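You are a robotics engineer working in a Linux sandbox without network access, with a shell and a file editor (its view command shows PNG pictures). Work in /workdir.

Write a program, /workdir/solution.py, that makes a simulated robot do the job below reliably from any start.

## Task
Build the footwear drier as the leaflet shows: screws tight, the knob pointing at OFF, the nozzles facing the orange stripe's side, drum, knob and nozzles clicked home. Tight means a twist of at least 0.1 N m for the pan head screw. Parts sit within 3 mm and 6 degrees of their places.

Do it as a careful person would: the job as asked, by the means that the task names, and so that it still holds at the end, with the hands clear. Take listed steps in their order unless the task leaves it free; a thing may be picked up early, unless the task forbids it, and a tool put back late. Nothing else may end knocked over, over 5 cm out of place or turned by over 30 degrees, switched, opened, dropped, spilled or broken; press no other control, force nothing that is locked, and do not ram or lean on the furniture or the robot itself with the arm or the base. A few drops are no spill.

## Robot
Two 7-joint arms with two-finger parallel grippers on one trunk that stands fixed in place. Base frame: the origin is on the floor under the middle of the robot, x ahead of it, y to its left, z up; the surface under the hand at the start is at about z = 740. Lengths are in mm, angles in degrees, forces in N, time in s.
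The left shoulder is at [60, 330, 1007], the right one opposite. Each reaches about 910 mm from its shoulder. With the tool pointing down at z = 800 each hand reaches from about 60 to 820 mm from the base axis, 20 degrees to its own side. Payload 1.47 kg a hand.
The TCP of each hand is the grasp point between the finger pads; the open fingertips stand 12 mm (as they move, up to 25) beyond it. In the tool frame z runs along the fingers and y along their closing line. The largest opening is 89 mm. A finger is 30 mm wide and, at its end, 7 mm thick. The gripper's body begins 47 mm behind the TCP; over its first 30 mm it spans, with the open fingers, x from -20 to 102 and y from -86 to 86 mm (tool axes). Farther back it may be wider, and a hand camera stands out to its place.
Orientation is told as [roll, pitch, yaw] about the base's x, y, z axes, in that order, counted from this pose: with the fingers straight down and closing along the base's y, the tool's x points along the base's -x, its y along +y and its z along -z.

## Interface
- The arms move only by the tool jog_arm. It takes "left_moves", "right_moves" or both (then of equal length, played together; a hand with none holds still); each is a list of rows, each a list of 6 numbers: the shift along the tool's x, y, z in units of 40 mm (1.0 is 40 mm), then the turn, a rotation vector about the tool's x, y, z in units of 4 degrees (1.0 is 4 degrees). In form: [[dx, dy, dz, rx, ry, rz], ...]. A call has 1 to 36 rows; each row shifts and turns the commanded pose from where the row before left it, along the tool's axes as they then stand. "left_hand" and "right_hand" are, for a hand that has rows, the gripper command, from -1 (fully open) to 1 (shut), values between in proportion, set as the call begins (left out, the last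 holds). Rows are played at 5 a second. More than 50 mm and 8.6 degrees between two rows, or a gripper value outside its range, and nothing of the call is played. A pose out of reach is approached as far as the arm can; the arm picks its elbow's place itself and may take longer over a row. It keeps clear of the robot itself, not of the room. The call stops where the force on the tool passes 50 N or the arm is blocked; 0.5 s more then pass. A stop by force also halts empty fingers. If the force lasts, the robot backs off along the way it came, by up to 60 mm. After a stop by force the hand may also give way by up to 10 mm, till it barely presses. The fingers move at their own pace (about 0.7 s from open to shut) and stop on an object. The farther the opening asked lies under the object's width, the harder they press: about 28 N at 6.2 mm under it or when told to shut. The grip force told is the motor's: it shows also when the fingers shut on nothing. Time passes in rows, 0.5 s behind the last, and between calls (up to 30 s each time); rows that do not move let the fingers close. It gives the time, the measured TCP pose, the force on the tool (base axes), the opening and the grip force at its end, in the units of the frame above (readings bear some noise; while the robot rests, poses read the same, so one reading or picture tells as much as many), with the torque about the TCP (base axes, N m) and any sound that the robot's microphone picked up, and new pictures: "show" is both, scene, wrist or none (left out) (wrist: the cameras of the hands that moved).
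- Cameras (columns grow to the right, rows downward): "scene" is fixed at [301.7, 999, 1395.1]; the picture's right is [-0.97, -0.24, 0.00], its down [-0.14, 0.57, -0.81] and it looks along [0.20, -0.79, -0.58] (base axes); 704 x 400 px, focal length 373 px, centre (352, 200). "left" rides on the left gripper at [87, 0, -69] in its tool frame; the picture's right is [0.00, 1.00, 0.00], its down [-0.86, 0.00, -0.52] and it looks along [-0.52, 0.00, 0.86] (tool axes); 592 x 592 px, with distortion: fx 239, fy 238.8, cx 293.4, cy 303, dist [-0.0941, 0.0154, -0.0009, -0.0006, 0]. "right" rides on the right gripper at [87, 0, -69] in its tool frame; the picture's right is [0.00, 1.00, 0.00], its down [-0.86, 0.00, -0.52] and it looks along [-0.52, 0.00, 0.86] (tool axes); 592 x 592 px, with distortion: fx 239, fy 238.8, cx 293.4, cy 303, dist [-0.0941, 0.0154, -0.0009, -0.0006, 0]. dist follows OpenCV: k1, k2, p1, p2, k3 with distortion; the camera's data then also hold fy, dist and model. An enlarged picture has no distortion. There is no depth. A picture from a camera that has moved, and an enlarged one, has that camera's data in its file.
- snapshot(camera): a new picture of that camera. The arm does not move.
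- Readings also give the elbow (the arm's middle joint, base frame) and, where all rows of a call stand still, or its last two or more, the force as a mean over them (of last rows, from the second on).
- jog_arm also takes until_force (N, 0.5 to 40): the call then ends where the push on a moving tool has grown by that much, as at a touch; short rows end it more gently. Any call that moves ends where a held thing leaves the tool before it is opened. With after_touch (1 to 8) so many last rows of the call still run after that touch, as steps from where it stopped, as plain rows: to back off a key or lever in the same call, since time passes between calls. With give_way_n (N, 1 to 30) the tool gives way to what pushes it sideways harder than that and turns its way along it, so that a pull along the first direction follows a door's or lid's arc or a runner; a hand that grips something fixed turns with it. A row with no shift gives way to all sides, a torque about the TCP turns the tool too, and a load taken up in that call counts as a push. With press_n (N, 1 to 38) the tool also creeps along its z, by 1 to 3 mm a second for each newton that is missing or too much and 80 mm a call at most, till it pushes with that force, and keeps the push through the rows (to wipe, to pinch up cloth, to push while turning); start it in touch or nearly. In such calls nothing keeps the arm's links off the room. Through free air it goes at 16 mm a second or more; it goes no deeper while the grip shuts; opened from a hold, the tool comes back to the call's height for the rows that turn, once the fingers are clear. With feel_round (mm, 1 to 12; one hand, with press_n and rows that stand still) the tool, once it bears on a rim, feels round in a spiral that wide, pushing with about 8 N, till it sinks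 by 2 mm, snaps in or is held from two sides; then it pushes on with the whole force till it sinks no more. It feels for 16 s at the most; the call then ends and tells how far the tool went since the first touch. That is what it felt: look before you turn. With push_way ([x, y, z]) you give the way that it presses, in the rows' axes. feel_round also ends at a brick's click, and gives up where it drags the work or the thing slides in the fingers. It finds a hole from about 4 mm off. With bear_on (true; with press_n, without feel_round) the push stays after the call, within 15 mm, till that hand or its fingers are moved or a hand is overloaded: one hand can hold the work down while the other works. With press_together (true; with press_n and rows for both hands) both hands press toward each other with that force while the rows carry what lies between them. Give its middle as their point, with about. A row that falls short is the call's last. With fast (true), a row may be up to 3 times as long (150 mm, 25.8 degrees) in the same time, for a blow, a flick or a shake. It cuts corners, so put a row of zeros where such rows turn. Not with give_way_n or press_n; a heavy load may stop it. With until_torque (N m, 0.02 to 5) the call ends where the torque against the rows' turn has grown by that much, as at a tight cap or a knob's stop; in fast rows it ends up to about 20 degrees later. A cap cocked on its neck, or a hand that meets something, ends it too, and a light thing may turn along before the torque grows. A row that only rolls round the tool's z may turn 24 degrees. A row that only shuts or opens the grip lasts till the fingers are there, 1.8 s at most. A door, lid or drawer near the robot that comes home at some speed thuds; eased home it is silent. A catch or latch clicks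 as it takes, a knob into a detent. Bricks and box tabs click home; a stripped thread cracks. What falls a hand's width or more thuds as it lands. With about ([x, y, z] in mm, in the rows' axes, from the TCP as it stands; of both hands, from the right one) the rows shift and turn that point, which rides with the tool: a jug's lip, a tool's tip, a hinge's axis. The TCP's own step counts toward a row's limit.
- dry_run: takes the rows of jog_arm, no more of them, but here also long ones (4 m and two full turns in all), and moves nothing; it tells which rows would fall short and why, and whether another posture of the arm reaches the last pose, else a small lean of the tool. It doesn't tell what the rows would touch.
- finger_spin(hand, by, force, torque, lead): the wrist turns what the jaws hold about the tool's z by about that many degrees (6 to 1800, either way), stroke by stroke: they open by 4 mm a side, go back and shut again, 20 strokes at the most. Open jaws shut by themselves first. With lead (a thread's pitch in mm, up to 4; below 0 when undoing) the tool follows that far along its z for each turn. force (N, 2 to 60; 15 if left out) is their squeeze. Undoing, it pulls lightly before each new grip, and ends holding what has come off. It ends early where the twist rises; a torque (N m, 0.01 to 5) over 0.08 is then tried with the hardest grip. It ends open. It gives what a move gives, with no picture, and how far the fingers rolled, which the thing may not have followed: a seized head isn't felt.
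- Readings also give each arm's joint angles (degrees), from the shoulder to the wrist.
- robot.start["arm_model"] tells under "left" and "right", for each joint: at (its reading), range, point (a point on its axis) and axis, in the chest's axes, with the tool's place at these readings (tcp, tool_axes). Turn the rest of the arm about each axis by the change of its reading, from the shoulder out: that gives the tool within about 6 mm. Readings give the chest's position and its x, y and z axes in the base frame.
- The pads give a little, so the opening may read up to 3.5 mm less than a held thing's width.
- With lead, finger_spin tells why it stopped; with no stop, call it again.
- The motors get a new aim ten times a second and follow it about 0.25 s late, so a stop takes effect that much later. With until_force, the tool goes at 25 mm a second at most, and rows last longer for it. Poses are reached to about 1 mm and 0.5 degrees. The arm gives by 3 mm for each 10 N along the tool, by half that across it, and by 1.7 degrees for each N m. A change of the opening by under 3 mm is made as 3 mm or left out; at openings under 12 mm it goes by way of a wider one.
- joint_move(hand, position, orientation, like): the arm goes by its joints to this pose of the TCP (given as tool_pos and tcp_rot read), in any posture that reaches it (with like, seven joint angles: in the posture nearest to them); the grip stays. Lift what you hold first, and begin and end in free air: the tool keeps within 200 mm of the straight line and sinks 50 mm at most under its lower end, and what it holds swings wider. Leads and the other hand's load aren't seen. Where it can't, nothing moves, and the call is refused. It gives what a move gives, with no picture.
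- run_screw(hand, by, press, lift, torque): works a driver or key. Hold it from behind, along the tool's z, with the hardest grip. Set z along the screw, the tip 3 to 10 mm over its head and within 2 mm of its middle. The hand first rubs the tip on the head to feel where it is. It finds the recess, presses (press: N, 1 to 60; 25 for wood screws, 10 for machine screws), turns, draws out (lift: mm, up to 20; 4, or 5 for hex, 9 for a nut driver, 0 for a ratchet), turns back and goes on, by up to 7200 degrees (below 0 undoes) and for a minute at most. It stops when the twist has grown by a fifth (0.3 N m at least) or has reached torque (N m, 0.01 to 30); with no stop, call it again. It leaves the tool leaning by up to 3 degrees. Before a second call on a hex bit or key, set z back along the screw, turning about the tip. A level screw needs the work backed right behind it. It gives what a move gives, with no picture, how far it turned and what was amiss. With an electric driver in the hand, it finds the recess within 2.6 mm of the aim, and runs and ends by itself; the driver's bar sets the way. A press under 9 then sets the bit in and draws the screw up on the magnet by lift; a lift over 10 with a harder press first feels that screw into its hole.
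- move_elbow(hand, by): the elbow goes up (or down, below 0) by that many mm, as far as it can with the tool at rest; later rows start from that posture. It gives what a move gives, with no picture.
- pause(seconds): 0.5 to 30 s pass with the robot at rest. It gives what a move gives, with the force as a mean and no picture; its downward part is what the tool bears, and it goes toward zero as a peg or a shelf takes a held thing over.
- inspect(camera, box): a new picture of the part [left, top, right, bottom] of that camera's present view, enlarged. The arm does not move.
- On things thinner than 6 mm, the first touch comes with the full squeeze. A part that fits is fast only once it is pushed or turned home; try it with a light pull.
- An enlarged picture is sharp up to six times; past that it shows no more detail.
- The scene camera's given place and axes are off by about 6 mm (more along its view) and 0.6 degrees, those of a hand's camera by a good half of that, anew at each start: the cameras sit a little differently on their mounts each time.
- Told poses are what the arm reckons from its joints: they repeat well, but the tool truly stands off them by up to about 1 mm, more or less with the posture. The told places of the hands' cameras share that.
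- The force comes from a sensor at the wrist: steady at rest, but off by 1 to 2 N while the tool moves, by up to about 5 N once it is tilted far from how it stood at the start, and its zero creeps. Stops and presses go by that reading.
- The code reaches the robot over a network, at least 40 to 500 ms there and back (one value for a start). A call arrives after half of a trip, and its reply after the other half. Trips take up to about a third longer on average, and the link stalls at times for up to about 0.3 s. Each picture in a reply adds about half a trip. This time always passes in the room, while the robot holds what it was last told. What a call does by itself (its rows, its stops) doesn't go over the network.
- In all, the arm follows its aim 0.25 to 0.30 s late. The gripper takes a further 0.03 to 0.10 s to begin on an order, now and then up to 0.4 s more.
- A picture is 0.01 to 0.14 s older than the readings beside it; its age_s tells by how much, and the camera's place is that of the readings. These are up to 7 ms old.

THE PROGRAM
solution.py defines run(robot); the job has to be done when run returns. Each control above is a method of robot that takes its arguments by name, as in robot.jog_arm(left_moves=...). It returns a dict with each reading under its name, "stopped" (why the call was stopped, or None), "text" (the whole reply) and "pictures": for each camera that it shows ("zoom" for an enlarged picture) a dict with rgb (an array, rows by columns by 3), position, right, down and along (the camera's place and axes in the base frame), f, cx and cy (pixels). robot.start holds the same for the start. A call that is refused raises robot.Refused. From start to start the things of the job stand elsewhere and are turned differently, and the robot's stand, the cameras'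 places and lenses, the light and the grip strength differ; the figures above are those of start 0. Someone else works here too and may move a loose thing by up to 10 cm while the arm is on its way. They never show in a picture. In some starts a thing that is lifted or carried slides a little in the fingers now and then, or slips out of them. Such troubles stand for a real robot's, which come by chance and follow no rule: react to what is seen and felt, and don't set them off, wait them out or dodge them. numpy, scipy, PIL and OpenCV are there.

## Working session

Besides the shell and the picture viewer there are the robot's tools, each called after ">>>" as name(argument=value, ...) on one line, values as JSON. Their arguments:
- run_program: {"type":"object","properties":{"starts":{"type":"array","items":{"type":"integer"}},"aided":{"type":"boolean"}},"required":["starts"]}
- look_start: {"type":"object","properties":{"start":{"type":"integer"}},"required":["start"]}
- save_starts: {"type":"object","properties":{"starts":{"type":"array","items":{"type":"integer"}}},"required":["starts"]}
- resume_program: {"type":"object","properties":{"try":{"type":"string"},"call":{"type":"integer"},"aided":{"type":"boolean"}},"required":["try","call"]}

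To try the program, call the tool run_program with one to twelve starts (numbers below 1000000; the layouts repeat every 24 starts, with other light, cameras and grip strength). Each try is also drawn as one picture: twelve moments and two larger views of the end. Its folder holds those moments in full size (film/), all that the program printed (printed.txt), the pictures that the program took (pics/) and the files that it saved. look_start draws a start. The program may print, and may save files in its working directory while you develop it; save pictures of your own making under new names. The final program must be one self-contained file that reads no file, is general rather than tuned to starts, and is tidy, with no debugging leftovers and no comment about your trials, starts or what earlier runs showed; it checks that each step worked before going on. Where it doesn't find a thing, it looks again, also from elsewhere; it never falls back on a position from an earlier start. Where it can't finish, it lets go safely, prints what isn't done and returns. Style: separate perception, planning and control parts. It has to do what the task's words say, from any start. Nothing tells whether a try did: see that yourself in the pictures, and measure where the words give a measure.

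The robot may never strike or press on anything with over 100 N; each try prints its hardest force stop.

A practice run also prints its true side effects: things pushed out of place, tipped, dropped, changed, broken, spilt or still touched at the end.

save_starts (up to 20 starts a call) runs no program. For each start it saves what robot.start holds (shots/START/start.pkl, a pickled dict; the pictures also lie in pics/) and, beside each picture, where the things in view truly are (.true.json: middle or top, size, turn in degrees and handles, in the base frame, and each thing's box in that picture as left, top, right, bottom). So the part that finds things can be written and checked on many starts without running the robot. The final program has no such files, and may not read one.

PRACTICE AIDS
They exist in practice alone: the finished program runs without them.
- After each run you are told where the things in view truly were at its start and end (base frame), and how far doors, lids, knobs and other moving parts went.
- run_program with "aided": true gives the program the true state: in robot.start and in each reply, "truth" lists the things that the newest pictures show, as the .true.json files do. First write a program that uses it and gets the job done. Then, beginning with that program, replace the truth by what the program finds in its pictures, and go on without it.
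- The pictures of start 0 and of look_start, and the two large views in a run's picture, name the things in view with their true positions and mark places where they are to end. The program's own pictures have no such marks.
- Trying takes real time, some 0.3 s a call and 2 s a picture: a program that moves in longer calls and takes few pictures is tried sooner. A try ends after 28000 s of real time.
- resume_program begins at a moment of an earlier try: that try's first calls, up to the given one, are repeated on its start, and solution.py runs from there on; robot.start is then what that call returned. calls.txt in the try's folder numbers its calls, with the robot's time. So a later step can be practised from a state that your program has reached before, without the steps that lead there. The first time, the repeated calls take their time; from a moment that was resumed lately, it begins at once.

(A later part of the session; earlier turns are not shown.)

```bash
cd /workdir; sed -n 290,560p dev/src/65_skills.py
```

```text
        """Lowers the open hand round a thing. Where the fingertips must all but touch the ground, it feels for it."""
        clearance = carry(tool, hand_cloud(round(arm.opening))[0])[:, 2].min() - thing.corners()[:, 2].min()
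        arm.move(shift(z=HOVER - 10) @ tool)
        if clearance < 2 and thing.base is None and not arm.touch(shift(z=2) @ tool, 8, 5):
            if arm.touch(shift(z=-clearance - 2.5) @ tool, 3, 0.5) and arm.pose[2, 3] < tool[2, 3] + 2:
                tool = shift(z=arm.pose[2, 3] + max(clearance, 0.8) - tool[2, 3]) @ tool
        arm.touch(tool, 8, 5)
        if gap(arm.pose, tool)[0] > 3:
            arm.bumped = True
            raise Trouble(f"the hand met something on its way down to the {thing.kind.name}")

    def release(self, arm, base=None):
        """Opens the fingers a little and lifts them clear."""
        arm.load.ride_on(base)
        arm.load = None
        arm.set_opening(release_opening(arm.opening + 1))
        arm.rise(10, stride=5)
        arm.rise(HOVER - 10)

    def deliver(self, move, seat=None):
        """Carries the held thing to the move's goal; if it has slid too far for that, it is set down elsewhere."""
        arm, thing = move.arm, move.thing
        for _ in range(4):
            rise = seat.rise if move.final else HOVER
            self.travel(arm, shift(z=rise) @ move.goal @ move.grip)
            foot = thing.corners()[thing.corners()[:, 2] < thing.corners()[:, 2].min() + 50]
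            views = self.look(arm, np.vstack([foot, foot - move.final * rise * Z]))
            if not self.world.refit_held(thing, views):
                break
            if move.final and not self.world.refit(seat.base, views):
                if seat is self.holster:
                    self.world.locate(seat.base, views)
                raise Trouble(f"the {seat.base.kind.name} is not where it was")
            goal = thing.kind.turned_like(seat.target, move.goal) if move.final else move.goal
            distance, angle = gap(goal @ inv(thing.local), move.goal @ move.grip)
            if distance < 6 and angle < 4:
                return self.insert(arm, seat, goal) if move.final else self.set_down(arm, goal)
            planner = self.planner(thing)
            move = move.final and planner.direct(seat.target, seat.rise) or planner.aside()
            if move is None:
                break
        raise Trouble(f"the {thing.kind.name} sits badly in the fingers")

    def set_down(self, arm, goal):
        """Lowers the held thing till it touches, and lets go. If that is not where it should, it has to be sought."""
        thing, tool = arm.load, goal @ inv(arm.load.local)
        arm.move(shift(z=HOVER - 10) @ tool, until_force=6)
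        for height, force, stride in ((4, 6, 5), (-4, 3, 0.7), (-60, 3, 2)):
            if arm.touch(shift(z=height) @ tool, force, stride):
                break
        as_planned = gap(arm.pose, tool)[0] < 6 and thing.kind.is_at_rest(goal)
        self.release(arm)
        thing.pose, thing.found = goal, as_planned

    def nudge(self, stroke):
        """Pushes or drags a thing with the shut fingertips. It and its neighbours must then be sought anew."""
        arm = stroke.arm
        self.shunned.append(stroke.start)
        self.misses[stroke.thing] = 0
        self.travel(arm, shift(z=30) @ stroke.start, 0)
        if arm.touch(shift(z=-8 * stroke.on_top) @ stroke.start, 3, 1):
            arm.touch(shift(z=-1.2) @ arm.aim, 8, 1)
        arm.touch(shift(z=arm.aim[2, 3] - stroke.end[2, 3]) @ stroke.end, 8, 3)
        arm.rise(HOVER)
        for thing in self.world.loose():
            thing.found = norm(thing.heart - stroke.thing.heart) > stroke.thing.shape.radius + 30

    def insert(self, arm, seat, goal):
        """Lowers the held part into its seat, and checks that it is in. A nozzle wobbles, and is checked once clicked."""
        thing, tool = arm.load, shift(z=-seat.lowest) @ goal @ inv(arm.load.local)
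        arm.snapped = False
        with self.shunning(tool):
            self._feel_for_seat(arm, seat, tool)
            thing.fast = arm.snapped
            self.release(arm)
            seat.take(thing)
            if thing.kind is not NOZZLE or thing.fast:
                self.confirm(arm, seat)

    def _feel_for_seat(self, arm, seat, tool):
        """Lowers the part again and again, round about the tool's pose, until it is in or too tight to come back out."""
        small = seat.let_go is not None
        sight = unit(arm.load.heart - carry(arm.pose, arm.mount[:3, 3])) * (1, 1, 0)
        steps = np.array([unit(sight), np.cross(Z, unit(sight))]) * (1.0 if small else 1.8)
        clear = seat.entry + 15
        for peck in self.PECKS:
            aim = moved(tool, peck @ steps - small * self.SCREW_NEARER * sight)
            arm.move(shift(z=clear) @ aim, stride=10)
            if (self._lower_lightly if small else self._lower_firmly)(arm, seat, aim):
                return
            height = arm.height_over(tool)
            clear = max(height, seat.entry) + 4
            if arm.touch(shift(z=clear + 1 - height) @ arm.aim, 20, 3):
                return
        raise Trouble(f"the {seat.kind.name} does not go into its seat")

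    @staticmethod
    def _lower_lightly(arm, seat, aim):
        """Lowers a part that the least force would swing in the fingers. Returns whether it has gone in."""
        arm.touch(shift(z=seat.entry + 3) @ aim, 3, 2)
        arm.touch(shift(z=seat.lowest) @ aim, 2, 0.5)
        return arm.height_over(aim) < seat.entry - 2.3

    @staticmethod
    def _lower_firmly(arm, seat, aim):
        """Lowers a part, and presses harder once it is past the rim. Returns whether it has gone in."""
        arm.touch(shift(z=seat.lowest - 1) @ aim, 4, 1.5)
        arm.press(6, 2.5)
        if arm.height_over(aim) > seat.entry - 2:
            return False
        for force in (14, 22) if seat.kind in (FILTER, NOZZLE) else (14,):
            if arm.height_over(aim) > seat.loose + 1 + 2 * (force > 14):
                arm.press(force, 3)
        arm.ease()
        return arm.height_over(aim) < (seat.entry - 2 if seat.kind is NOZZLE else seat.loose + 4)

    def is_seated(self, seat, views):
        """Whether the views show the part in its seat. If they do not seem to, it is looked at from two more sides."""
        thing = seat.thing
        for attempt in range(3):
            if attempt:
                views = self.overlook(thing, views) + views[:2 * (attempt - 1)]
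            before = thing.local
            seated = self.world.measure(thing, views, doubting=True) and seat.holds(thing)
            thing.local = thing.local if seated else before
            seat.take(thing)
            if seated:
                return True
        return False

    def confirm(self, arm, seat):
        if not self.is_seated(seat, self.look(arm, seat.thing.corners())):
            raise Trouble(f"the {seat.kind.name} is not in its seat")

    def check(self, stand, seats):
        """Looks whether the case or the jig is still in its place, and all that shows of the parts seated on it."""
        def showing():
            return (seat for seat in seats
                    if seat.is_filled and seat.thing.rides_on(stand) and not self.world.is_covered(seat.thing))

        views = self.overlook(stand, [], stand.corners(), *(seat.thing.corners() for seat in showing()))
        plate = self.world.one(PLATE)
        if not self.world.refit(plate if plate.base is stand else stand, views[:1]):
            self.examine(stand)
        for seat in showing():
            thing = seat.thing
            zooms = sorted((view for view in views[1:] if view.frames(thing.corners()).all()), key=lambda view: view.focal)
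            if stand.found and not self.is_seated(seat, views[:1] + zooms[-1:]):
                thing.ride_on(None)
                self.examine(thing)

    def click(self, seat):
        """Presses a part home with the shut fingertips till it clicks, or for a second time with all force."""
        thing = seat.thing
        arm, tool = plan_press(self.arms, Relief(self.world.besides()), carry(thing.pose, thing.kind.height * Z))
        if arm is None:
            raise Trouble(f"no hand can press on the {thing.kind.name}")
        self.travel(arm, shift(z=25) @ tool, 0)
        arm.snapped, arm.idle_force = False, 0.0
        touched = arm.touch(shift(z=-12) @ tool, 3, 1.5)
        if touched:
            for force in (12, 22, 31, 38, 38):
                if not arm.snapped:
                    arm.press(force, 2.5)
            arm.ease()
        sunk = -arm.height_over(tool)
        arm.rise(10, stride=5)
        arm.rise(HOVER - 20)
        thing.fast = arm.snapped or (touched and thing in self.pressed and sunk > seat.loose - 2)
        self.pressed.append(thing)
        seat.take(thing)
        self.confirm(arm, seat)
        if not thing.fast:
            raise Trouble(f"the {thing.kind.name} has not clicked")

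    def straighten(self, seat):
        """Turns a seated part till it points the right way."""
        thing = seat.thing
        for _ in range(4):
            error = twist_of(inv(thing.pose) @ seat.home)[5]
            if abs(error) < 3:
                return
            move = self.planner(thing).direct(thing.pose @ turn(Z, error), 0)
            if move is None:
                break
            if self.grasp(move):
                try:
                    move.arm.move(thing.pose @ turn(Z, twist_of(inv(thing.pose) @ seat.home)[5]) @ inv(thing.local), stride=2)
                finally:
                    self.release(move.arm, seat.base)
                self.confirm(move.arm, seat)
        raise Trouble(f"the {thing.kind.name} does not point the right way")

    def drag(self, arm, path):
        """Draws the held case along the path, with the gripped wall a little off the table."""
        case, grip = arm.load, inv(arm.load.local)
        try:
            for pose in path:
                if arm.touch(shift(z=3) @ pose @ grip, 25, 5):
                    break
            arm.touch(shift(z=-3) @ arm.aim, 10, 1)
        finally:
            self.release(arm)
            case.pose = upright(case.pose)
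        self.examine(case)

    def drive(self, move, seat):
        """Sets the held screwdriver on a screw and turns it. The screw is fast if it is then tight and down."""
        arm, driver, screw = move.arm, move.thing, seat.thing
        self.travel(arm, shift(z=20) @ move.goal @ move.grip)
        views = self.look(arm, np.vstack([screw.corners(), driver.pose[:3, 3] + 30 * Z]))
        if not self.world.refit_held(driver, views) or not self.world.measure(screw, views):
            raise Trouble("the screw and the screwdriver's tip are not both seen")
        seat.take(screw)
        plumb = pointing_down((0, 0, 0), heading(-arm.aim[:3, 0]))
        on_head = moved(plumb, carry(screw.pose, SCREW.height * Z) - carry(plumb, driver.local[:3, 3]))
        arm.move(shift(z=15) @ on_head)
        arm.move(shift(z=6) @ on_head, stride=5)
        stopped = next(filter(None, (arm.run_screw(self.TORQUE) for _ in range(8))), "")
        lowest = arm.pose
        arm.rise(8, stride=4)
        arm.rise(22)
        views = self.look(arm, np.vstack([screw.corners(), driver.pose[:3, 3] + 30 * Z]))
        self.world.refit_held(driver, views)
        proud = carry(inv(seat.home) @ lowest, driver.local[:3, 3])[2] + self.RECESS - SCREW.height
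        seat.sunk = np.clip(seat.loose - proud, 0, seat.loose)
        seat.take(screw)
        screw.fast = self.world.measure(screw, views) and "grown" in stopped and proud < 2.5
        seat.base.fast |= screw.fast
        seat.take(screw)

    def free(self, arm):
        """Leaves the hand empty: the screwdriver goes back to its holster, a part onto the table."""
        thing = arm.load
        if thing is None:
            return
        arm.pause()
        if arm.is_empty():
            arm.load = None
            return self.world.lose(thing)
        seen = self.world.refit_held(thing, self.look(arm, thing.corners()))
        planner = self.planner(thing)
        if thing.kind is DRIVER and seen and self.holster.is_open and self.holster_tries < 3:
            move = planner.direct(self.holster.target, self.holster.rise)
            if move:
                self.holster_tries += 1
                return self.deliver(move, self.holster)
        move = planner.aside() or planner.anyhow()
        if move is None:
            raise Trouble(f"there is no room to set the {thing.kind.name} down")
        self.travel(arm, shift(z=HOVER) @ move.goal @ move.grip)
        self.set_down(arm, move.goal)
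        thing.found &= seen

    def back_off(self):
        """Lifts the hands that have run into something. Returns whether there were any."""
        bumped = [arm for arm in self.arms if arm.bumped]
        for arm in bumped:
            with contextlib.suppress(Trouble):
                arm.rise(40, stride=10)
            arm.bumped = False
        return bool(bumped)
```

```bash
cd /workdir; cat dev/src/40_world.py
```

```text
def upright(pose):
    """The pose set level on the table."""
    return shift(*pose[:2, 3], TABLE) @ turn(Z, heading(pose[:3, 0]))


def away_from(places):
    """The region that leaves out these places."""
    return lambda points: np.all([norm((points - place)[:, :2], axis=1) > 15 for place in places], axis=0)


def askew(kind, home, like):
    """Poses in which a part may be lodged in its seat, tilted and standing high. One with a front keeps its heading."""
    home = home @ turn(Z, twist_of(inv(home) @ like)[5] * (kind in (KNOB, NOZZLE)))
    for way, tilt in itertools.product(range(0, 360, 90 if len(kind.spins) < len(ROUND) else 45), (1, 2)):
        tilted = turn(bearing(way), tilt * min(8, 300 / kind.shape.radius))
        yield home @ shift(z=-carry(tilted, kind.shape.corners)[:, 2].min()) @ tilted


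def dots_on_top(pod, views, others):
    """The scent pod's pose, turned end for end if a close view shows its ring of six dots at the other end."""
    verdicts = []
    for view, (height, side) in itertools.product(views, ((POD.height, 1), (0, -1))):
        rings = carry(pod.pose, lathe(*((radius, height) for radius in (7.5, 8.3, 9)), sides=48))
        sharpness = view.focal[0] / norm(view.eye - pod.heart) * side * unit(view.eye - rings[0]) @ pod.pose[:3, 2]
        if sharpness > 1.2 and view.sees(rings, others).mean() > 0.9:
            light = np.log(view.sample(view.rgb, rings).mean(1) + 8).reshape(3, -1)
            dotted = np.abs(np.fft.rfft(light)[:, 6]).max() / 48
            verdicts.append((sharpness, side * ((dotted > 0.12) * 1 - (dotted < 0.06))))
    return pod.pose @ about(POD.shape.centre, turn(X, 180 * (max(verdicts, default=(0, 0))[1] < 0)))


class World:
    """What is known of the table top and of the things on it."""

    SURE, LEAST = 0.62, 0.48                    # merits: beyond doubt from afar, and the least to be believed close by
    FAINT = 0.38                                # with less support than this, a base is no longer in its place

    def __init__(self):
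        self.things = [Thing(kind) for kind in INVENTORY]
        self.seats, self.edges = [], None

    def all_of(self, kind):
        return [thing for thing in self.things if thing.kind is kind]

    def one(self, kind):
        return self.all_of(kind)[0]

    def besides(self, *left_out):
        """The things that have been found, without the given ones and what rides on these."""
        return [thing for thing in self.things
                if thing.found and not any(thing.rides_on(other) for other in left_out)]

    def loose(self):
        """The parts that the robot may pick up."""
        return [thing for thing in self.besides()
                if thing.base is None and thing.kind.pinches and thing.kind not in (CASE, DRIVER)]

    def movable(self):
        """The things that stand free on the table, and are large enough to be missed from afar."""
        return [thing for thing in self.besides() if thing.base is None and thing.kind not in (CASE, EASEL, RACK, SCREW)]

    def strays(self):
        """The loose parts that lie in or on the case."""
        back = inv(self.one(CASE).pose)
        return [thing for thing in self.loose() if (np.abs(carry(back, thing.skin())[:, :2]) < (108, 83)).all(1).any()]

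    def missing(self):
        """The things that the job needs and whose places are not known."""
        return [thing for thing in self.things if not thing.found and thing.kind not in (EASEL, RACK)]

    def safe_floor(self):
        """The height that no missing thing can top, if it stands on the table."""
        return TABLE + max((thing.kind.height for thing in self.missing()), default=0)

    def is_covered(self, thing):
        top = carry(thing.pose, thing.kind.height * Z)
        return any(other.hides(top + 400 * Z, top[None] - Z, 0)[0] for other in self.besides() if other is not thing)

    def lose(self, thing):
        """Notes that a thing has fallen, and is to be sought under where it was."""
        for rider in self.things:
            if rider.base is thing:
                self.lose(rider)
        thing.ride_on(None)
        thing.found = False
        thing.pose = shift(z=-Relief(self.besides(thing)).room(thing.skin()[None], Relief.CLOSE)[0][0]) @ thing.pose

    def inset(self, points):
        """How far points lie within the edge of the table."""
        return -(points[..., :2] @ self.edges[:, :2].T + self.edges[:, 2]).max(-1)

    def over_table(self, points):
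        return self.inset(points) > 0

    def outline_table(self, views):
        self.edges = ConvexHull(table_outline(views)).equations

    def blank_room(self, view):
        """Marks what the view shows beyond the table."""
        points = box(np.arange(250, 1300, 10), np.arange(-700, 1150, 10), (TABLE,))
        view.labels[covered(view, points[self.over_table(points)]) == 0] = COLOURS.index("beyond")

    def open_ground(self, points):
        """Which points lie over the table and not behind the leaflet."""
        open_ = self.inset(points) > 5
        if self.one(EASEL).found:
            local = carry(inv(self.one(EASEL).pose), points)
            open_ &= (local[:, 0] < 0) | (np.abs(local[:, 1]) > 215)
        return open_

    def search(self, thing, views, region=lambda points: True):
        return Search(thing.kind, views, self.besides(thing)).best(lambda points: self.open_ground(points) & region(points))

    def discover(self, views, kinds):
        """Takes in the missing things of these kinds that the views show beyond doubt. Screws are too small for that."""
        for thing in self.things:
            if not thing.found and thing.kind in kinds and thing.kind is not SCREW:
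                if thing.kind is DRIVER and self.one(JIG).found:
                    thing.pose, merit = Search(DRIVER, views, self.besides()).refine(self.one(JIG).pose @ HOLSTERED, 2.0)
                    thing.found = merit > self.LEAST
                if not thing.found:
                    pose, merit = self.search(thing, views)
                    if merit > (self.SURE if thing.kind.pinches else self.LEAST):
                        thing.pose, thing.found = pose, True

    def locate(self, thing, views):
        """Fits a loose thing anew in close views, and searches round about if it is not where it was thought to be."""
        if thing.kind is CASE and self.one(PLATE).base is thing:
            return self._locate_closed(thing, self.one(PLATE), views)
        pose, merit = self._sought(thing, views, self.besides(thing))
        confirmed = thing.found and thing.kind is not SCREW and max(gap(pose, thing.pose)) < 3
        thing.found = merit > (self.FAINT if confirmed else self.LEAST)
        if thing.found:
            self._settle(thing, pose, views)
        return merit

    def _settle(self, thing, pose, views):
        thing.pose = pose
        if thing.kind is POD:
            thing.pose = dots_on_top(thing, views, self.besides(thing))

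    def _sought(self, thing, views, known):
        """The best pose for a thing and its merit. The searches grow wider for as long as that merit leaves doubt."""
        kind, former = thing.kind, thing.pose
        if kind is SCREW:
            return self._sought_screw(thing, views, known)
        riders = [Body(other.shape, inv(former) @ other.pose) for other in self.besides()
                  if other is not thing and other.rides_on(thing)]
        search = Search(kind, views, known, riders)

        def within(radius):
            return lambda points: (norm((points - thing.heart)[:, :2], axis=1) < radius) & self.over_table(points)

        def best_of(poses):
            return max((search.refine(guess, 2.0) for guess in poses), key=lambda result: result[1], default=(former, 0))

        homes = [seat.home @ shift(z=seat.loose) for seat in self.seats if seat.kind is kind and seat.is_open]
        seated = (home @ turn(Z, yaw) for home in homes for yaw in range(0, 360 if len(kind.spins) == 1 else 1, 15))

        def lodged():
            near = [home for home in homes if norm(carry(home, kind.heart) - carry(pose, kind.heart)) < 25]
            return best_of(guess for home in near for guess in askew(kind, kind.turned_like(home, pose), pose))

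        searches = [(1 if kind.shape.radius < 25 else 0.7, lambda: search.best(within(15))),
                    (0.66, lambda: best_of(seated)), (0.62, lambda: search.best(within(150))), (0.75, lodged)]
        if kind in (CASE, PLATE, JIG):
            searches.insert(0, (0.6, lambda: best_of(chase(kind.shape, search.mapped, former, kind is PLATE))))
        if kind not in (CASE, JIG):
            searches.append((0.62, lambda: FallenSearch(kind, views, known).best(within(150))))
        pose, merit = search.refine(former, 2.0)
        for enough, wider in searches:
            if merit < enough:
                other, better = wider()
                other = kind.turned_like(other, former)
                if better > merit + (0.02 if gap(other, pose)[0] < 15 and gap(other, pose)[1] < 30 else 0.06):
                    pose, merit = other, better
        return pose, merit

    def _sought_screw(self, screw, views, known):
        search = ScrewSearch(views, known)
        if not search.views:
            return screw.pose, 0.0
        pose, merit = search.refine(screw.pose, 1.5) if screw.found else (screw.pose, 0.0)
        other, better = search.best(self.over_table)
        return (other, better) if better > merit + 0.03 else (pose, merit)

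    def screw_places(self, screw, view, around):
        """The places near a point that are worth an enlarged view: specks of a screw's colours, and the flat tops of things."""
        def near(points):
            return (norm((points - around)[:, :2], axis=1) < 130) & self.over_table(points) & view.frames(points, 10)

        known = self.besides(screw)
        places = [carry(pose, SCREW.heart) for pose in Search(SCREW, [view], known).guesses(near)[0][:10]]
        for thing in known:
            if thing.kind.holes:
                points = carry(thing.pose, thing.shape.skin[np.isin(thing.shape.skin[:, 2].round(1), thing.kind.decks)][:200])
                places += list(points[near(points) & view.sees(points, known)])
        return places

    def screw_haunts(self):
        """Spots on the things on which a screw is hard to see from afar."""
        spots = ((JIG, (-20, 0, 20)), (PLATE, (-55, 0, 10)), (PLATE, (55, 0, 10)))
        return [carry(self.one(kind).pose, np.array(spot)) for kind, spot in spots if self.one(kind).found]

    def _locate_closed(self, case, plate, views):
        """Finds the plate, and then whether the case has gone along with it or has stayed behind."""
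        pose, merit = self._sought(plate, views, self.besides(case))
        if merit > self.LEAST:
            under = pose @ inv(plate.local)
            others = [*self.besides(case), Body(PLATE.shape, pose)]
            followed, stayed = (fit(Body(CASE.shape, upright(guess)), views, (2, 2, 0.5, 0.02, 0.02, 1), others)
                                for guess in (under, case.pose))
            if gap(followed[0], under)[0] < 6 and gap(followed[0], under)[1] < 3 and followed[1] > stayed[1] - 0.1:
                case.pose = followed[0]
            else:
                case.pose, plate.base, plate.pose = stayed[0], None, pose
        return merit

    def refit(self, thing, views):
        """Fits a thing anew, and first all that it stands on. Returns False if one of them is not in its place."""
        riders = [other for other in self.besides() if other.base is thing and other.kind not in LEANING]
        others = [other for other in self.besides() if other is not thing and other not in riders]
        if thing.base is None:
            thing.pose = upright(thing.pose)
            close, far = (fit(thing, views, (slip, slip, 0.5, 0.02, 0.02, slip / 2), others, riders=riders, fewest=150)
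                          for slip in (0.8, 2))
            pose, support = far if far[1] > close[1] + 0.05 else close
        elif self.refit(thing.base, views):
            lean = 1.0 if thing.kind is DRIVER else 0.3 if thing.kind in PIPES else 0.02
            spin = 1.0 if len(thing.kind.spins) == 1 else 0.02
            pose, support = fit(thing, views, (0.4, 0.4, 0.3, lean, lean, spin), others, pivot=thing.pose[:3, 3],
                                riders=riders, fewest=40)
        else:
            return False
        if support > self.FAINT:
            thing.pose = pose
        return not 0 < support <= self.FAINT

    def refit_held(self, thing, views):
        """Fits a thing in the hand, where it may have slid down or swung. Returns whether it was seen."""
        hand, others = thing.base, self.besides(thing)
        line, skin = hand.pose[:3, 1], carry(thing.local, thing.shape.skin)
        pinched = skin[np.argsort(np.maximum(np.abs(skin[:, 0]) - 15, np.abs(skin[:, 2] - 6) - 19).clip(0)
                                  - 0.1 * np.abs(skin[:, 1]))[:10]]
        pivot = carry(hand.pose, pinched.mean(0) * (1, 0, 1))

        def fitted(motion, way, leeway):
            side = unit(np.cross(line, way))
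            body = Body(thing.shape, motion @ thing.pose)
            return fit(body, views, leeway, others, np.c_[side, line, np.cross(side, line)], pivot)

        pose, support = fitted(np.eye(4), thing.heart - views[0].eye, (1, 0.4, 0.2, 1, 1, 1))
        step = min(10, np.degrees(8 / thing.shape.radius))
        swings = [shift(z=-slide) @ about(pivot, turn(line, angle)) for slide in (0, 10) for angle in np.arange(-70, 71, step)]
        for enough, motions, leeway in ((1, [np.eye(4)], (1.5, 0.4, 5, 1, 6, 1)), (0.58, swings, (2.5, 0.4, 4, 1, step / 2, 1))):
            if support < enough:
                other, better = max((fitted(motion, -Z, leeway) for motion in motions), key=lambda result: result[1])
                if better > support + (0.13 if thing.kind is SCREW and enough < 1 else 0.06):
                    pose, support = other, better
        if support > self.LEAST:
            self._settle(thing, pose, views)
        return support > self.LEAST

    def measure(self, thing, views, doubting=False):
        """Fits a part in its seat, and returns whether it was seen. If doubting, it tries where else it may be lodged."""
        if not self.refit(thing.base, views):
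            return False
        spin, others = 3.0 if len(thing.kind.spins) == 1 else 0.02, self.besides(thing)
        pose, support = fit(thing, views, (0.5, 0.5, 2.5, 1.5, 1.5, spin), others, pivot=thing.pose[:3, 3])
        doubting &= support < 0.72 and not thing.fast
        if doubting and thing.kind is SCREW:
            other, better = self._sought_screw(thing, views, others)
            pose, support = (other, better) if better else (pose, support)
        elif doubting:
            other, better = max((fit(Body(thing.shape, guess), views, (1.5, 1.5, 2, 3, 3, spin), others)
                                 for guess in askew(thing.kind, thing.pose, thing.pose)), key=lambda result: result[1])
            if better > support + 0.08:
                pose, support = other, better
        if support > self.LEAST:
            self._settle(thing, pose, views)
        return support > self.LEAST

    def notice_gone(self, view):
        """Gives up the things in whose places the view shows the bare table."""
        for thing in self.movable():
            skin = thing.skin()[:60]
            if view.frames(skin, 40).all() and norm(thing.heart - view.eye) < 450:
                thing.found = is_one_of(view.sample(view.labels, skin), ["table"]).mean() < 0.6

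    def review(self, views):
        """Gives up the things that views of the whole table do not show in their places."""
        for thing in self.movable():
            pose, merit = Search(thing.kind, views, self.besides(thing)).refine(thing.pose, 2.0)
            thing.found = merit > self.LEAST and gap(pose, thing.pose)[0] < 6
```

```bash
cd /workdir; grep -n "class Relief" -A48 dev/src/*.py | cut -d- -f3- | cut -c1-200; cat dev/hook.py; cat dev/over.sh dev/show.sh dev/c.sh; cat dev/edit.py
```

```text
dev/src/20_models.py:140:class Relief:
    """The height of whatever stands on the table, as maps with ever wider margins."""

    CELL, CORNER, SIZE = 2.0, np.float32([100, -800]), (600, 1000)
    MARGINS = [(0, 0), (2, 0.6), (4, 3), (10, 8), (26, 20), (60, 50)]           # sideways and upward
    CLOSE, NARROW, WIDE, FOREARM = 1, 3, 4, 5

    def __init__(self, bodies, floor=TABLE):
        top = np.full(self.SIZE, floor, np.float32)
        for body in bodies:
            skin = body.skin().astype(np.float32)
            np.maximum.at(top.ravel(), self._cells(skin), skin[:, 2])
        maps, rounds = [], 0
        for sideways, upward in self.MARGINS:
            for rounds in range(rounds + 1, int(sideways / self.CELL) + 1):
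                top = cv2.dilate(top, cv2.getStructuringElement(cv2.MORPH_RECT if rounds % 2 else cv2.MORPH_CROSS, (3, 3)))
            maps.append(top + upward)
        self.maps = np.array(maps)

    def _cells(self, points):
        rows, columns = (np.clip(((points[..., axis] - self.CORNER[axis]) / self.CELL).astype(np.int32), 0, size - 1)
                         for axis, size in enumerate(self.SIZE))
        return rows * self.SIZE[1] + columns

    def room(self, points, *margins):
        """How far each cloud of points stands above the relief, for each of the given margins."""
        cells = self._cells(points)
        return [(points[..., 2] - self.maps.ravel()[cells + margin * self.maps[0].size]).min(-1) for margin in margins]


# ---------------- development hook: logging, records for replay, saved states ----------------
import os, re, pickle, time, resource, traceback
_LOG = open('log.txt', 'w', buffering=1); _S = dict(t=0, n=0, truth=[], job=None, views=[])
def r1(x, n=1): return np.round(np.asarray(x, float), n).tolist()
def log(*a): print('%6.1f #%d' % (_S['t'], _S['n']), *a, file=_LOG)
_NAMES = {'drier case': CASE, 'socket plate': PLATE, 'blower motor': MOTOR, 'blower drum': DRUM, 'heater block': HEATER, 'air filter': FILTER, 'clockwork timer': TIMER, 'scent pod': POD, 'timer knob': KNOB, 'long pipe': LONG_PIPE, 'short pipe': SHORT_PIPE, 'pan head screw': SCREW, 'air nozzle': NOZZLE}
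def err(thing):
    c = [t for t in _S['truth'] if _NAMES.get(t['name']) is thing.kind]
    if not c or thing.local is None: return ''
    t = min(c, key=lambda t: norm(t['centre'] - thing.centre))
    return 'ERR%s tilt %d/%s' % (r1(thing.centre - t['centre']), angle_between(thing.pose[:3, 2], Z), t.get('tilt', 0)) + (' yaw%+d' % wrap(heading(thing.pose[:3, 0]) - t['yaw']) if len(thing.kind.spins) == 1 else '')
_CALLS = open('calls.log', 'w', buffering=1); _SEEN = set()
def _strays(truth):
    w = _S['job'].world
    for t in truth:
        c = [x for x in w.things if x.kind is _NAMES.get(t['name']) and x.local is not None]
        if c and len(c) == len(w.all_of(c[0].kind)):
            x = min(c, key=lambda x: norm(x.centre - t['centre'])); key = (t['name'], *np.round(np.array(t['centre']) / 10))
            if norm(x.centre - t['centre']) > 7 and key not in _SEEN: _SEEN.add(key); log('STRAY', t['name'], 'is', r1(t['centre'], 0), 'tilt', t.get('tilt'), 'yaw', t['yaw'], 'believed', r1(x.centre, 0), 'held' if isinstance(x.base, Arm) else 'seated' if x.base else 'loose')
_call0 = Arm._call
def _call(self, name, **k):
    if _S['t'] > 4200: log('TIME CAP'); raise KeyboardInterrupt
    try: r = _call0(self, name, **k)
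    except Trouble as t: log('REFUSED', t); raise
    _S['n'] += 1; _S['t'] = r.get('time_s', _S['t'])
    if r.get('truth'): _S['truth'] = r['truth'] + (_S['truth'] if name == 'inspect' else [])
    if name == 'snapshot': _strays(r.get('truth') or [])
    if name not in ('snapshot', 'inspect'):
        print(_S['n'], _S['t'], name, self.side[0], {a: len(b) if a.endswith('moves') else b for a, b in k.items()}, *(r.get(self.side + '_' + a) for a in ('tool_pos', 'tcp_rot', 'wrist_force', 'opening', 'joint angles', 'elbow')), r.get('stopped'), r.get('heard'), [l for l in r.get('text', '').splitlines() if not re.match(r'[a-z_ ]+: ', l)], file=_CALLS)
    o = {a: b for a, b in k.items() if a in ('until_force', 'press_n', 'by')}; s = self.side
    if 'pictures' in r and name in ('snapshot', 'inspect'): return r
    if o or r.get('stopped') or r.get('heard'):
        log('   .', s[0], name[:4], *('%s=%.3g' % (a[:5], b) for a, b in o.items()), r[s + '_tool_pos'], 'F', r[s + '_wrist_force'], 'o', r[s + '_opening'], 'TOUCH' if 'as much as was asked' in (r.get('stopped') or '') else (r.get('stopped') or '')[:90], r.get('heard') or '', r.get('turned') or '')
    return r
Arm._call = _call
def _wrap(cls, name, before=None, after=None):
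    f = getattr(cls, name)
    def g(*a, **k):
        t = time.process_time(); pre = before(*a, **k) if before else None
        r = f(*a, **k)
        if after: log(after(r, pre, *a, **k), '[%.0fs]' % (time.process_time() - t) if time.process_time() - t > 3 else '')
        return r
    setattr(cls, name, g)
def desc(m):
    if not m: return 'NONE'
    a, b = m.start @ m.grip, m.goal @ m.grip; P = Posture(m.arm.shoulder, np.array([a, b]))
    return '%s %s c%.1f w%d lean %d/%d tw %d/%d %s->%s %s' % (m.thing.kind.name, m.arm.side[0], m.cost, m.width, angle_between(a[:3, 2], -Z), angle_between(b[:3, 2], -Z), *P.twist, r1(a[:3, 3], 0), r1(b[:3, 3], 0), 'FINAL' if m.final else '')
_fit0 = fit; _FITS = []
def fit(*a, **k):
    r = _fit0(*a, **k); _FITS.append(round(r[1], 2)); return r
def dump(tag, world, thing, views):
    """everything needed to repeat a fit offline"""
    def v(x):
        x = copy.copy(x); d = dict(x.__dict__, rgb=cv2.imencode('.png', x.rgb)[1], screens=[(b.pose, next(o for o in range(100) if hand_shape(o) is b.shape)) for b in x.screens])
        if x.labels is not None: d['labels'] = cv2.imencode('.png', x.labels)[1]
        return d
    os.makedirs('d', exist_ok=True)
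    pickle.dump(dict(state=state(_S['job']), index=thing and world.things.index(thing), views=[v(x) for x in views], truth=_S['truth']), open('d/%04d_%s.pkl' % (_S['n'], tag), 'wb'))
def state(job):
    w, arms = job.world, job.hands.arms; ref = lambda b: None if b is None else ('a', arms.index(b)) if b in arms else ('t', w.things.index(b))
    seats = [s for _, _, ss in job.steps for s in ss if s]
    return dict(edges=w.edges, things=[(t.local, ref(t.base), t.found, dict(fast=t.fast)) for t in w.things], seats=[(ref(s.thing), s.sunk) for s in seats], shunned=job.hands.shunned,
                arms=[{k: ref(x) if k == 'load' else x for k, x in a.__dict__.items() if k != 'robot'} for a in arms], n=_S['n'], step=_S.get('step'))
def restore(job, st):
    w, arms = job.world, job.hands.arms; de = lambda r: None if r is None else (arms if r[0] == 'a' else w.things)[r[1]]
    w.edges = st['edges']; job.hands.shunned[:] = st['shunned']
    for t, (l, b, f, m) in zip(w.things, st['things']): t.local, t.base, t.found, t.fast = l, de(b), f, m['fast']
    for s, (t, c) in zip([s for _, _, ss in job.steps for s in ss if s], st['seats']): s.thing, s.sunk = de(t), c
    for a, d in zip(arms, st['arms']): a.__dict__.update(d); a.load = de(d['load'])
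def _pre(tag):
    def pre(w, thing, views, **k): dump(tag, w, thing, views); _FITS.clear(); return thing.pose.copy()
    return pre
def _delta(pre, t): return r1(np.r_[t.centre - carry(pre, t.shape.centre), twist_of(inv(pre) @ t.kind.turned_like(t.pose, pre))[3:]])
_wrap(World, 'locate', _pre('locate'), lambda r, pre, w, t, v: '  locate %s %.2f at %s d%s %s' % (t.kind.name, r, r1(t.heart, 0), _delta(pre, t), err(t)))
_wrap(World, 'refit_held', _pre('held'), lambda r, pre, w, t, v: '  held %s %s d%s %s' % (t.kind.name, _FITS, _delta(pre, t), err(t)))
_wrap(World, 'measure', _pre('measure'), lambda r, pre, w, t, v, **k: '  measure %s %s d%s %s' % (t.kind.name, _FITS[:3] + [max(_FITS[3:])] * (len(_FITS) > 3) if len(_FITS) > 3 else _FITS, _delta(pre, t), err(t)))
_wrap(World, 'refit', lambda w, t, v: t.pose.copy(), lambda r, pre, w, t, v: '    refit %s %s %s d%s %s' % (t.kind.name, r, _FITS[-1], _delta(pre, t), err(t)))
_wrap(World, 'discover', lambda w, v, k: len(k) > 4 and dump('survey', w, None, v), lambda r, pre, w, v, k: 'discover; missing %s' % [t.kind.name for t in w.missing()] if len(k) > 4 else '')
_wrap(Hands, 'grasp', lambda h, m: log('GRASP', desc(m)), lambda r, pre, h, m: '  grasped %s o %.1f' % (r, m.arm.opening))
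_wrap(Hands, 'insert', lambda h, a, s, g: log(' insert: tool z at place %.1f entry %.1f loose %.1f idle %.1f' % ((g @ inv(a.load.local))[2, 3] - s.lowest, s.entry, s.loose, a.idle_force)))
_wrap(Hands, 'click', lambda h, s: log(' click', s.kind.name))
_wrap(Hands, 'drag', lambda h, a, p: log(' drag', r1(p[0][:2, 3], 0), r1(p[-1][:2, 3], 0), round(gap(p[0], p[-1])[1])))
_wrap(Hands, 'check', lambda h, t, s: log('CHECK', t.kind.name))
_wrap(Hands, 'drive', None, lambda r, pre, h, m, s: '  driven fast %s sunk %.1f' % (s.thing.fast, s.sunk))
_wrap(Hands, 'examine', lambda h, t: log('EXAMINE', t.kind.name, r1(t.heart, 0)))
_wrap(Hands, 'comb', lambda h, t, s: log('COMB', r1(s, 0)))
_wrap(Hands, 'survey', lambda h, *a: log('SURVEY', a))
_wrap(Hands, 'nudge', lambda h, s: log('NUDGE', s.thing.kind.name, s.arm.side[0], 'c%.1f' % s.cost, r1(s.thing.heart, 0), r1(s.start[:3, 3], 0), r1(s.end[:3, 3], 0)))
_wrap(World, 'review', lambda w, v: dump('review', w, None, v), lambda r, pre, w, v: 'REVIEW; missing %s' % [t.kind.name for t in w.missing()])
_wrap(Arm, 'unwind', lambda h, *a: log('UNWIND'))
_wrap(Planner, 'toward', None, lambda r, pre, p, *a: ' plan ' + ('ok' if r else 'NONE ' + p.kind.name))
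_t0 = Trouble.__init__
def _trouble(self, *a): Exception.__init__(self, *a); log('TROUBLE', *a); dump('trouble', _S['job'].world, None, [])
Trouble.__init__ = _trouble
_do0 = Job.do
def _do(self, step, seat):
    index = [(s, x) for _, s, xs in self.steps for x in xs].index((step, seat)); _S['step'] = index
    if index > _S.get('stop', 99): raise KeyboardInterrupt
    if index > _S.get('far', -1):
        _S['far'] = index
        log('STEP', index, step.__name__, seat.kind.name if seat else '', 'cpu %.0f rss %d' % (time.process_time(), resource.getrusage(0).ru_maxrss / 1000))
        dump('step%d' % index, self.world, None, [])
    return _do0(step, seat)
Job.do = _do
def run(robot):
    resumed = 'arm_model' not in robot.start
    if resumed:
        st = pickle.load(open(open('/workdir/dev/resume.txt').read().strip(), 'rb'))['state']
        s0 = pickle.load(open('/workdir/shots/0/start.pkl', 'rb')); robot.start = {**s0, **{k: v for k, v in robot.start.items() if k != 'pictures'}}
    job = _S['job'] = Job(robot)
    if os.path.exists('/workdir/dev/stop.txt'): _S['stop'] = int(open('/workdir/dev/stop.txt').read())
    if resumed: restore(job, st); _S['far'], _S['n'] = st['step'] - 1, st['n']
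    try: job.run()
    except KeyboardInterrupt: pass
    except Exception: log('CRASH', traceback.format_exc()); raise
    log('END cpu %.0f rss %d' % (time.process_time(), resource.getrusage(0).ru_maxrss / 1000))
#!/bin/bash
# over.sh RUNPREFIX: troubles and strays of each start
for d in /workdir/runs/$1_start*; do echo "== $(basename $d) $(tail -1 $d/log.txt | cut -c1-60) real $(( ($(stat -c %Y $d/log.txt) - $(stat -c %Y $d/solution.py)) / 60 ))min"; grep -E "TROUBLE|STRAY|CRASH|REFUSED|UNWIND|passed its limit" $d/log.txt | cut -c1-${W:-135} | head -${N:-7}; done
#!/bin/bash
# show.sh RUN from to : condensed log between two times
grep -vE "${X:-^\s*[0-9.]+ #[0-9]+ +\. |refit|plan ok|grasped True|insert:|measure}|^\s*[0-9.]+ #[0-9]+ *$" /workdir/runs/$1/log.txt | awk -v a=$2 -v b=$3 '$1>=a && $1<=b' | sed -E 's/\.0([],])/\1/g; s/, /,/g; s/ +/ /g' | cut -c1-${W:-130} | head -${N:-40}
#!/bin/bash
# c.sh RUN from to : condensed calls
awk -v a=$2 -v b=$3 '$1>=a && $1<=b' /workdir/runs/$1/calls.log | sed -E "s/'(left|right)_moves'/n/; s/(left|right)_hand/h/; s/'//g; s/, /,/g; s/(\.[0-9])[0-9]+/\1/g; s/None//g; s/\[\"(left|right) joints allow.*//; s/stopped in row/STOP/; s/jog_arm //; s/ +/ /g" | awk '{ if (ENVIRON["J"]!="1") sub(/\[[-0-9.]+,[-0-9.]+,[-0-9.]+,[-0-9.]+,[-0-9.]+,[-0-9.]+,[-0-9.]+\] \[[-0-9.,]+\]/,""); print }' | cut -c1-${W:-150}
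import glob
def _files(p): return [p] if '/' in p else glob.glob('/workdir/dev/src/'+p+'*')+sorted(glob.glob('/workdir/dev/src/*.py'))
def _find(p,a):
    for f in _files(p):
        s=open(f).read()
        if s.count(a)==1: return f,s
        if s.count(a)>1: break
    print('EDIT FAILED',p,s.count(a),repr(a[:150])); return None,None
def edit(p,*pairs):
    for a,b in pairs:
        f,s=_find(p,a)
        if f: open(f,'w').write(s.replace(a,b))
def cut(p,start,end,new):
    f,s=_find(p,start)
    if not f: return
    a=s.index(start); b=s.find(end,a+1) if end else len(s)
    if b<0: return print('CUT END FAILED',repr(end))
    open(f,'w').write(s[:a]+new+s[b:])
```

```bash
cd /workdir; ls runs | tail -15; ls -la 034_start17 | head -20; cat /tmp/w3.py; cat dev/replay.py
```

```text
032_start16
032_start17
032_start18
032_start19
033_start0
034_start0
034_start12
034_start14
034_start15
034_start16
034_start17
034_start18
034_start19
034_start20
034_start21
exec(open('/workdir/dev/replay.py').read())
seen=set()
for d in sorted(glob.glob('/workdir/runs/03[124]_start*'),reverse=True):
    run=d.split('/')[-1]; s=int(run.split('start')[1])
    if s in seen or not dumps(run,'step1.'[:5]): continue
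    fs=[f for f in dumps(run,'step1') if f.endswith('step1.pkl')]
    if not fs: continue
    seen.add(s); W,_,v,truth,arms=replay(fs[0]); out=[]
    for t in W.loose():
        if min(norm((t.heart-a.shoulder)[:2]) for a in arms)<760: continue
        P=Planner(W,t,arms,ignored=[o for o in W.loose() if o is not t]); best=999
        for arm in arms:
            g=P.grips; ups=P.starts[:,2,:3]; slant,sink=ups@g.poses[:,:3,1].T,-ups@g.poses[:,:3,2].T
            w,k=np.nonzero((np.abs(slant)<.2)&(sink>.42)); tools=P.starts[w]@g.poses[k]; lo=Posture(arm.shoulder,tools); hi=Posture(arm.shoulder,moved(tools,70*Z))
            ok=(lo.bend>12)&(lo.roll<115); best=min(best,np.maximum(lo.stretch,hi.stretch)[ok].min())
        out.append('%s %s up%d str%.0f picks%s'%(t.kind.name,r1(t.heart[:2],0),t.pose[2,2]>.9,best,[int(np.isfinite(P.picks[a]).sum()) for a in arms]))
    print(s,out)
"""exec(open('/workdir/dev/replay.py').read()); W,thing,views,truth,arms = replay('028_start0',601)"""
import sys; sys.path.insert(0,'/workdir/dev')
from load import *
load(globals(),'70')
_NAMES = {'drier case': CASE, 'socket plate': PLATE, 'blower motor': MOTOR, 'blower drum': DRUM, 'heater block': HEATER, 'air filter': FILTER, 'clockwork timer': TIMER, 'scent pod': POD, 'timer knob': KNOB, 'long pipe': LONG_PIPE, 'short pipe': SHORT_PIPE, 'pan head screw': SCREW, 'air nozzle': NOZZLE}
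def dumps(run,tag=''): return sorted(glob.glob('/workdir/runs/%s/d/*_%s*.pkl'%(run,tag)))
def replay(run,n=None,tag=''):
    f=run if n is None else glob.glob('/workdir/runs/%s/d/%04d_%s*.pkl'%(run,n,tag))[0]
    d=pickle.load(open(f,'rb')); st=d['state']; W=World(); W.edges=st['edges']
    arms=[Arm.__new__(Arm) for _ in st['arms']]; de=lambda r: None if r is None else (arms if r[0]=='a' else W.things)[r[1]]
    for t,(l,b,fo,*more) in zip(W.things,st['things']):
        t.local,t.base,t.found=l,de(b),fo
        if more: t.__dict__.update(more[0])
    for a,x in zip(arms,st['arms']): a.__dict__.update(x); a.load=de(x['load'])
    views=[]
    for x in d['views']:
        v=View.__new__(View); v.__dict__.update(x); v.rgb=cv2.imdecode(x['rgb'],1); v.screens=[Body(hand_shape(o),p) for p,o in x['screens']]
        if x['labels'] is not None: v.labels=cv2.imdecode(x['labels'],0)
        views.append(v)
    for v in views:
        if 'subject' not in v.__dict__: v.subject=None if v.labels is not None else W.things[d['index']].heart
    W.st=st
    J=Job.__new__(Job); H=Hands.__new__(Hands); H.holster=Seat(DRIVER, W.one(JIG), shift(*HOLSTER, 11.5), entry=73); H.arms=arms; H.world=W; H.misses=collections.Counter(); H.shunned=st['shunned']
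    g=globals(); w0,h0=g['World'],g['Hands']; g['World']=lambda: W; g['Hands']=lambda *a: H
    try: J.__init__(None)
    finally: g['World'],g['Hands']=w0,h0
    for s,(t,c) in zip([s for _,_,ss in J.steps for s in ss if s],st['seats']): s.thing,s.sunk=de(t),c
    W.job=J
    return W,None if d['index'] is None else W.things[d['index']],views,d['truth'],arms
def err(thing,truth):
    c=[t for t in truth if _NAMES.get(t['name']) is thing.kind]
    if not c: return None
    t=min(c,key=lambda t: norm(t['centre']-thing.centre))
    return np.r_[thing.centre-t['centre'],wrap(heading(thing.pose[:3,0])-t['yaw']) if len(thing.kind.spins)==1 else 0,angle_between(thing.pose[:3,2],Z)-t.get('tilt',0)]ls: cannot access '034_start17': No such file or directory
```

```bash
cd /workdir; N=14 W=150 dev/over.sh 034 | grep -A14 -E "start(12|14|15|18|19) " | awk '/^==/{p=($2 ~ /start(12|14|15|18|19)$/)} p'
```

```text
== 034_start12 2190.9 #958 END cpu 131 rss 355 real 39min
 959.8 #452    . l run_ by=3.6e+03 [664.1, 411.0, 979.5] F [0.1, -0.2, 0.7] o 33.9 the force on the tool passed its limit at 50 N (the readings are fr
2050.3 #875    . l jog_ press=31 [502.6, 357.2, 1014.2] F [-0.3, -0.6, 1.0] o 0.0 stopped in row 3 (left hand): the force on the tool passed its limit
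== 034_start14 3260.1 #1516 END cpu 205 rss 311 real 52min
 205.3 #84 TROUBLE the screw slipped out of the fingers
 211.5 #89 STRAY pan head screw is [566.0, 225.0, 744.0] tilt 79 yaw -67.0 believed [555.0, 173.0, 745.0] loose
 661.7 #342 TROUBLE the filter does not go into its seat
 835.3 #441 TROUBLE the filter does not go into its seat
1016.6 #548 TROUBLE the filter does not go into its seat
1299.3 #701 TROUBLE the fingers shut to 4 mm on the screw
1311.7 #706 STRAY pan head screw is [550.0, 666.0, 744.0] tilt 79 yaw -19.0 believed [541.0, 664.0, 745.0] loose
1344.9 #724 TROUBLE the fingers shut to 0 mm on the screw
1356.6 #730 STRAY pan head screw is [564.0, 665.0, 744.0] tilt 79 yaw -81.0 believed [550.0, 666.0, 745.0] loose
1393.6 #747 TROUBLE the fingers shut to 0 mm on the screw
1401.2 #751 STRAY pan head screw is [573.0, 660.0, 744.0] tilt 79 yaw -165.0 believed [563.0, 665.0, 745.0] loose
1690.7 #888 TROUBLE the screw slipped out of the fingers
1699.8 #894 STRAY pan head screw is [562.0, 100.0, 744.0] tilt 79 yaw -60.0 believed [546.0, 77.0, 751.0] loose
2242.4 #1027 STRAY pan head screw is [569.0, 179.0, 792.0] tilt 0 yaw 112.0 believed [570.0, 182.0, 798.0] seated
== 034_start15 4078.4 #2039 END cpu 478 rss 329 real 66min
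 402.8 #200 TROUBLE the heater slipped out of the fingers
 670.9 #366 STRAY pan head screw is [614.0, 87.0, 744.0] tilt 79 yaw -123.0 believed [548.0, 141.0, 799.0] seated
 689.6 #375 TROUBLE the screw is not in its seat
 849.1 #454 TROUBLE the plate is not in its seat
 972.5 #514 TROUBLE the plate is not in its seat
1076.5 #567 TROUBLE the plate is not in its seat
1347.2 #710 TROUBLE the screw and the screwdriver's tip are not both seen
1589.8 #853    . l jog_ [618.0, 84.1, 775.1] F [0.0, 0.2, 0.7] o 0.0 stopped in row 1 (left hand): the force on the tool passed its limit at 50 N (the
1591.2 #854 TROUBLE the fingers shut to 0 mm on the screw
1648.0 #888 TROUBLE the fingers shut to 4 mm on the screw
1662.0 #896 STRAY pan head screw is [608.0, 76.0, 744.0] tilt 79 yaw -40.0 believed [609.0, 84.0, 744.0] loose
1897.2 #1029 TROUBLE the screw is not in its seat
2006.6 #1093 TROUBLE the screwdriver slipped out of the fingers
2286.1 #1171 TROUBLE the screwdriver is not in its seat
--
== 034_start18 2467.9 #1035 END cpu 196 rss 312 real 41min
 699.5 #363 TROUBLE the left hand has no way to its goal
 770.1 #388 TROUBLE the left hand has no way to its goal
 820.2 #405 STRAY pan head screw is [422.0, 556.0, 744.0] tilt 79 yaw 96.0 believed [422.0, 542.0, 756.0] loose
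== 034_start19 2869.2 #1296 END cpu 219 rss 336 real 50min
 519.0 #273 TROUBLE the right arm fell 59 mm short (out of reach)
 539.0 #282 TROUBLE the right arm fell 14 mm short (out of reach)
 557.5 #290 TROUBLE the right arm fell 14 mm short (out of reach)
 718.8 #373 TROUBLE the screw slipped out of the fingers
 728.5 #378 STRAY pan head screw is [465.0, 448.0, 744.0] tilt 79 yaw -5.0 believed [456.0, 512.0, 756.0] loose
 804.9 #422 TROUBLE the screw slipped out of the fingers
 813.0 #427 STRAY pan head screw is [504.0, 731.0, 744.0] tilt 79 yaw -3.0 believed [584.0, 630.0, 746.0] loose
1054.2 #515    . l run_ by=3.6e+03 [576.5, 106.4, 981.1] F [0.0, 0.3, -0.5] o 32.6 the force on the tool passed its limit at 50 N (the readings are fr
1197.8 #570 STRAY drier case is [583.0, 188.0, 769.0] tilt 0 yaw 87.0 believed [586.0, 203.0, 769.0] loose
1197.8 #570 STRAY blower motor is [572.0, 190.0, 763.0] tilt 0 yaw 135.0 believed [574.0, 204.0, 763.0] seated
1197.8 #570 STRAY clockwork timer is [631.0, 186.0, 779.0] tilt 0 yaw 87.0 believed [634.0, 198.0, 779.0] seated
1197.8 #570 STRAY air filter is [524.0, 191.0, 769.0] tilt 2 yaw 86.0 believed [527.0, 209.0, 768.0] seated
1197.8 #570 STRAY heater block is [579.0, 131.0, 768.0] tilt 0 yaw -93.0 believed [581.0, 145.0, 768.0] seated
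1197.8 #570 STRAY heater block is [586.0, 246.0, 768.0] tilt 0 yaw 87.0 believed [592.0, 261.0, 768.0] seated
```

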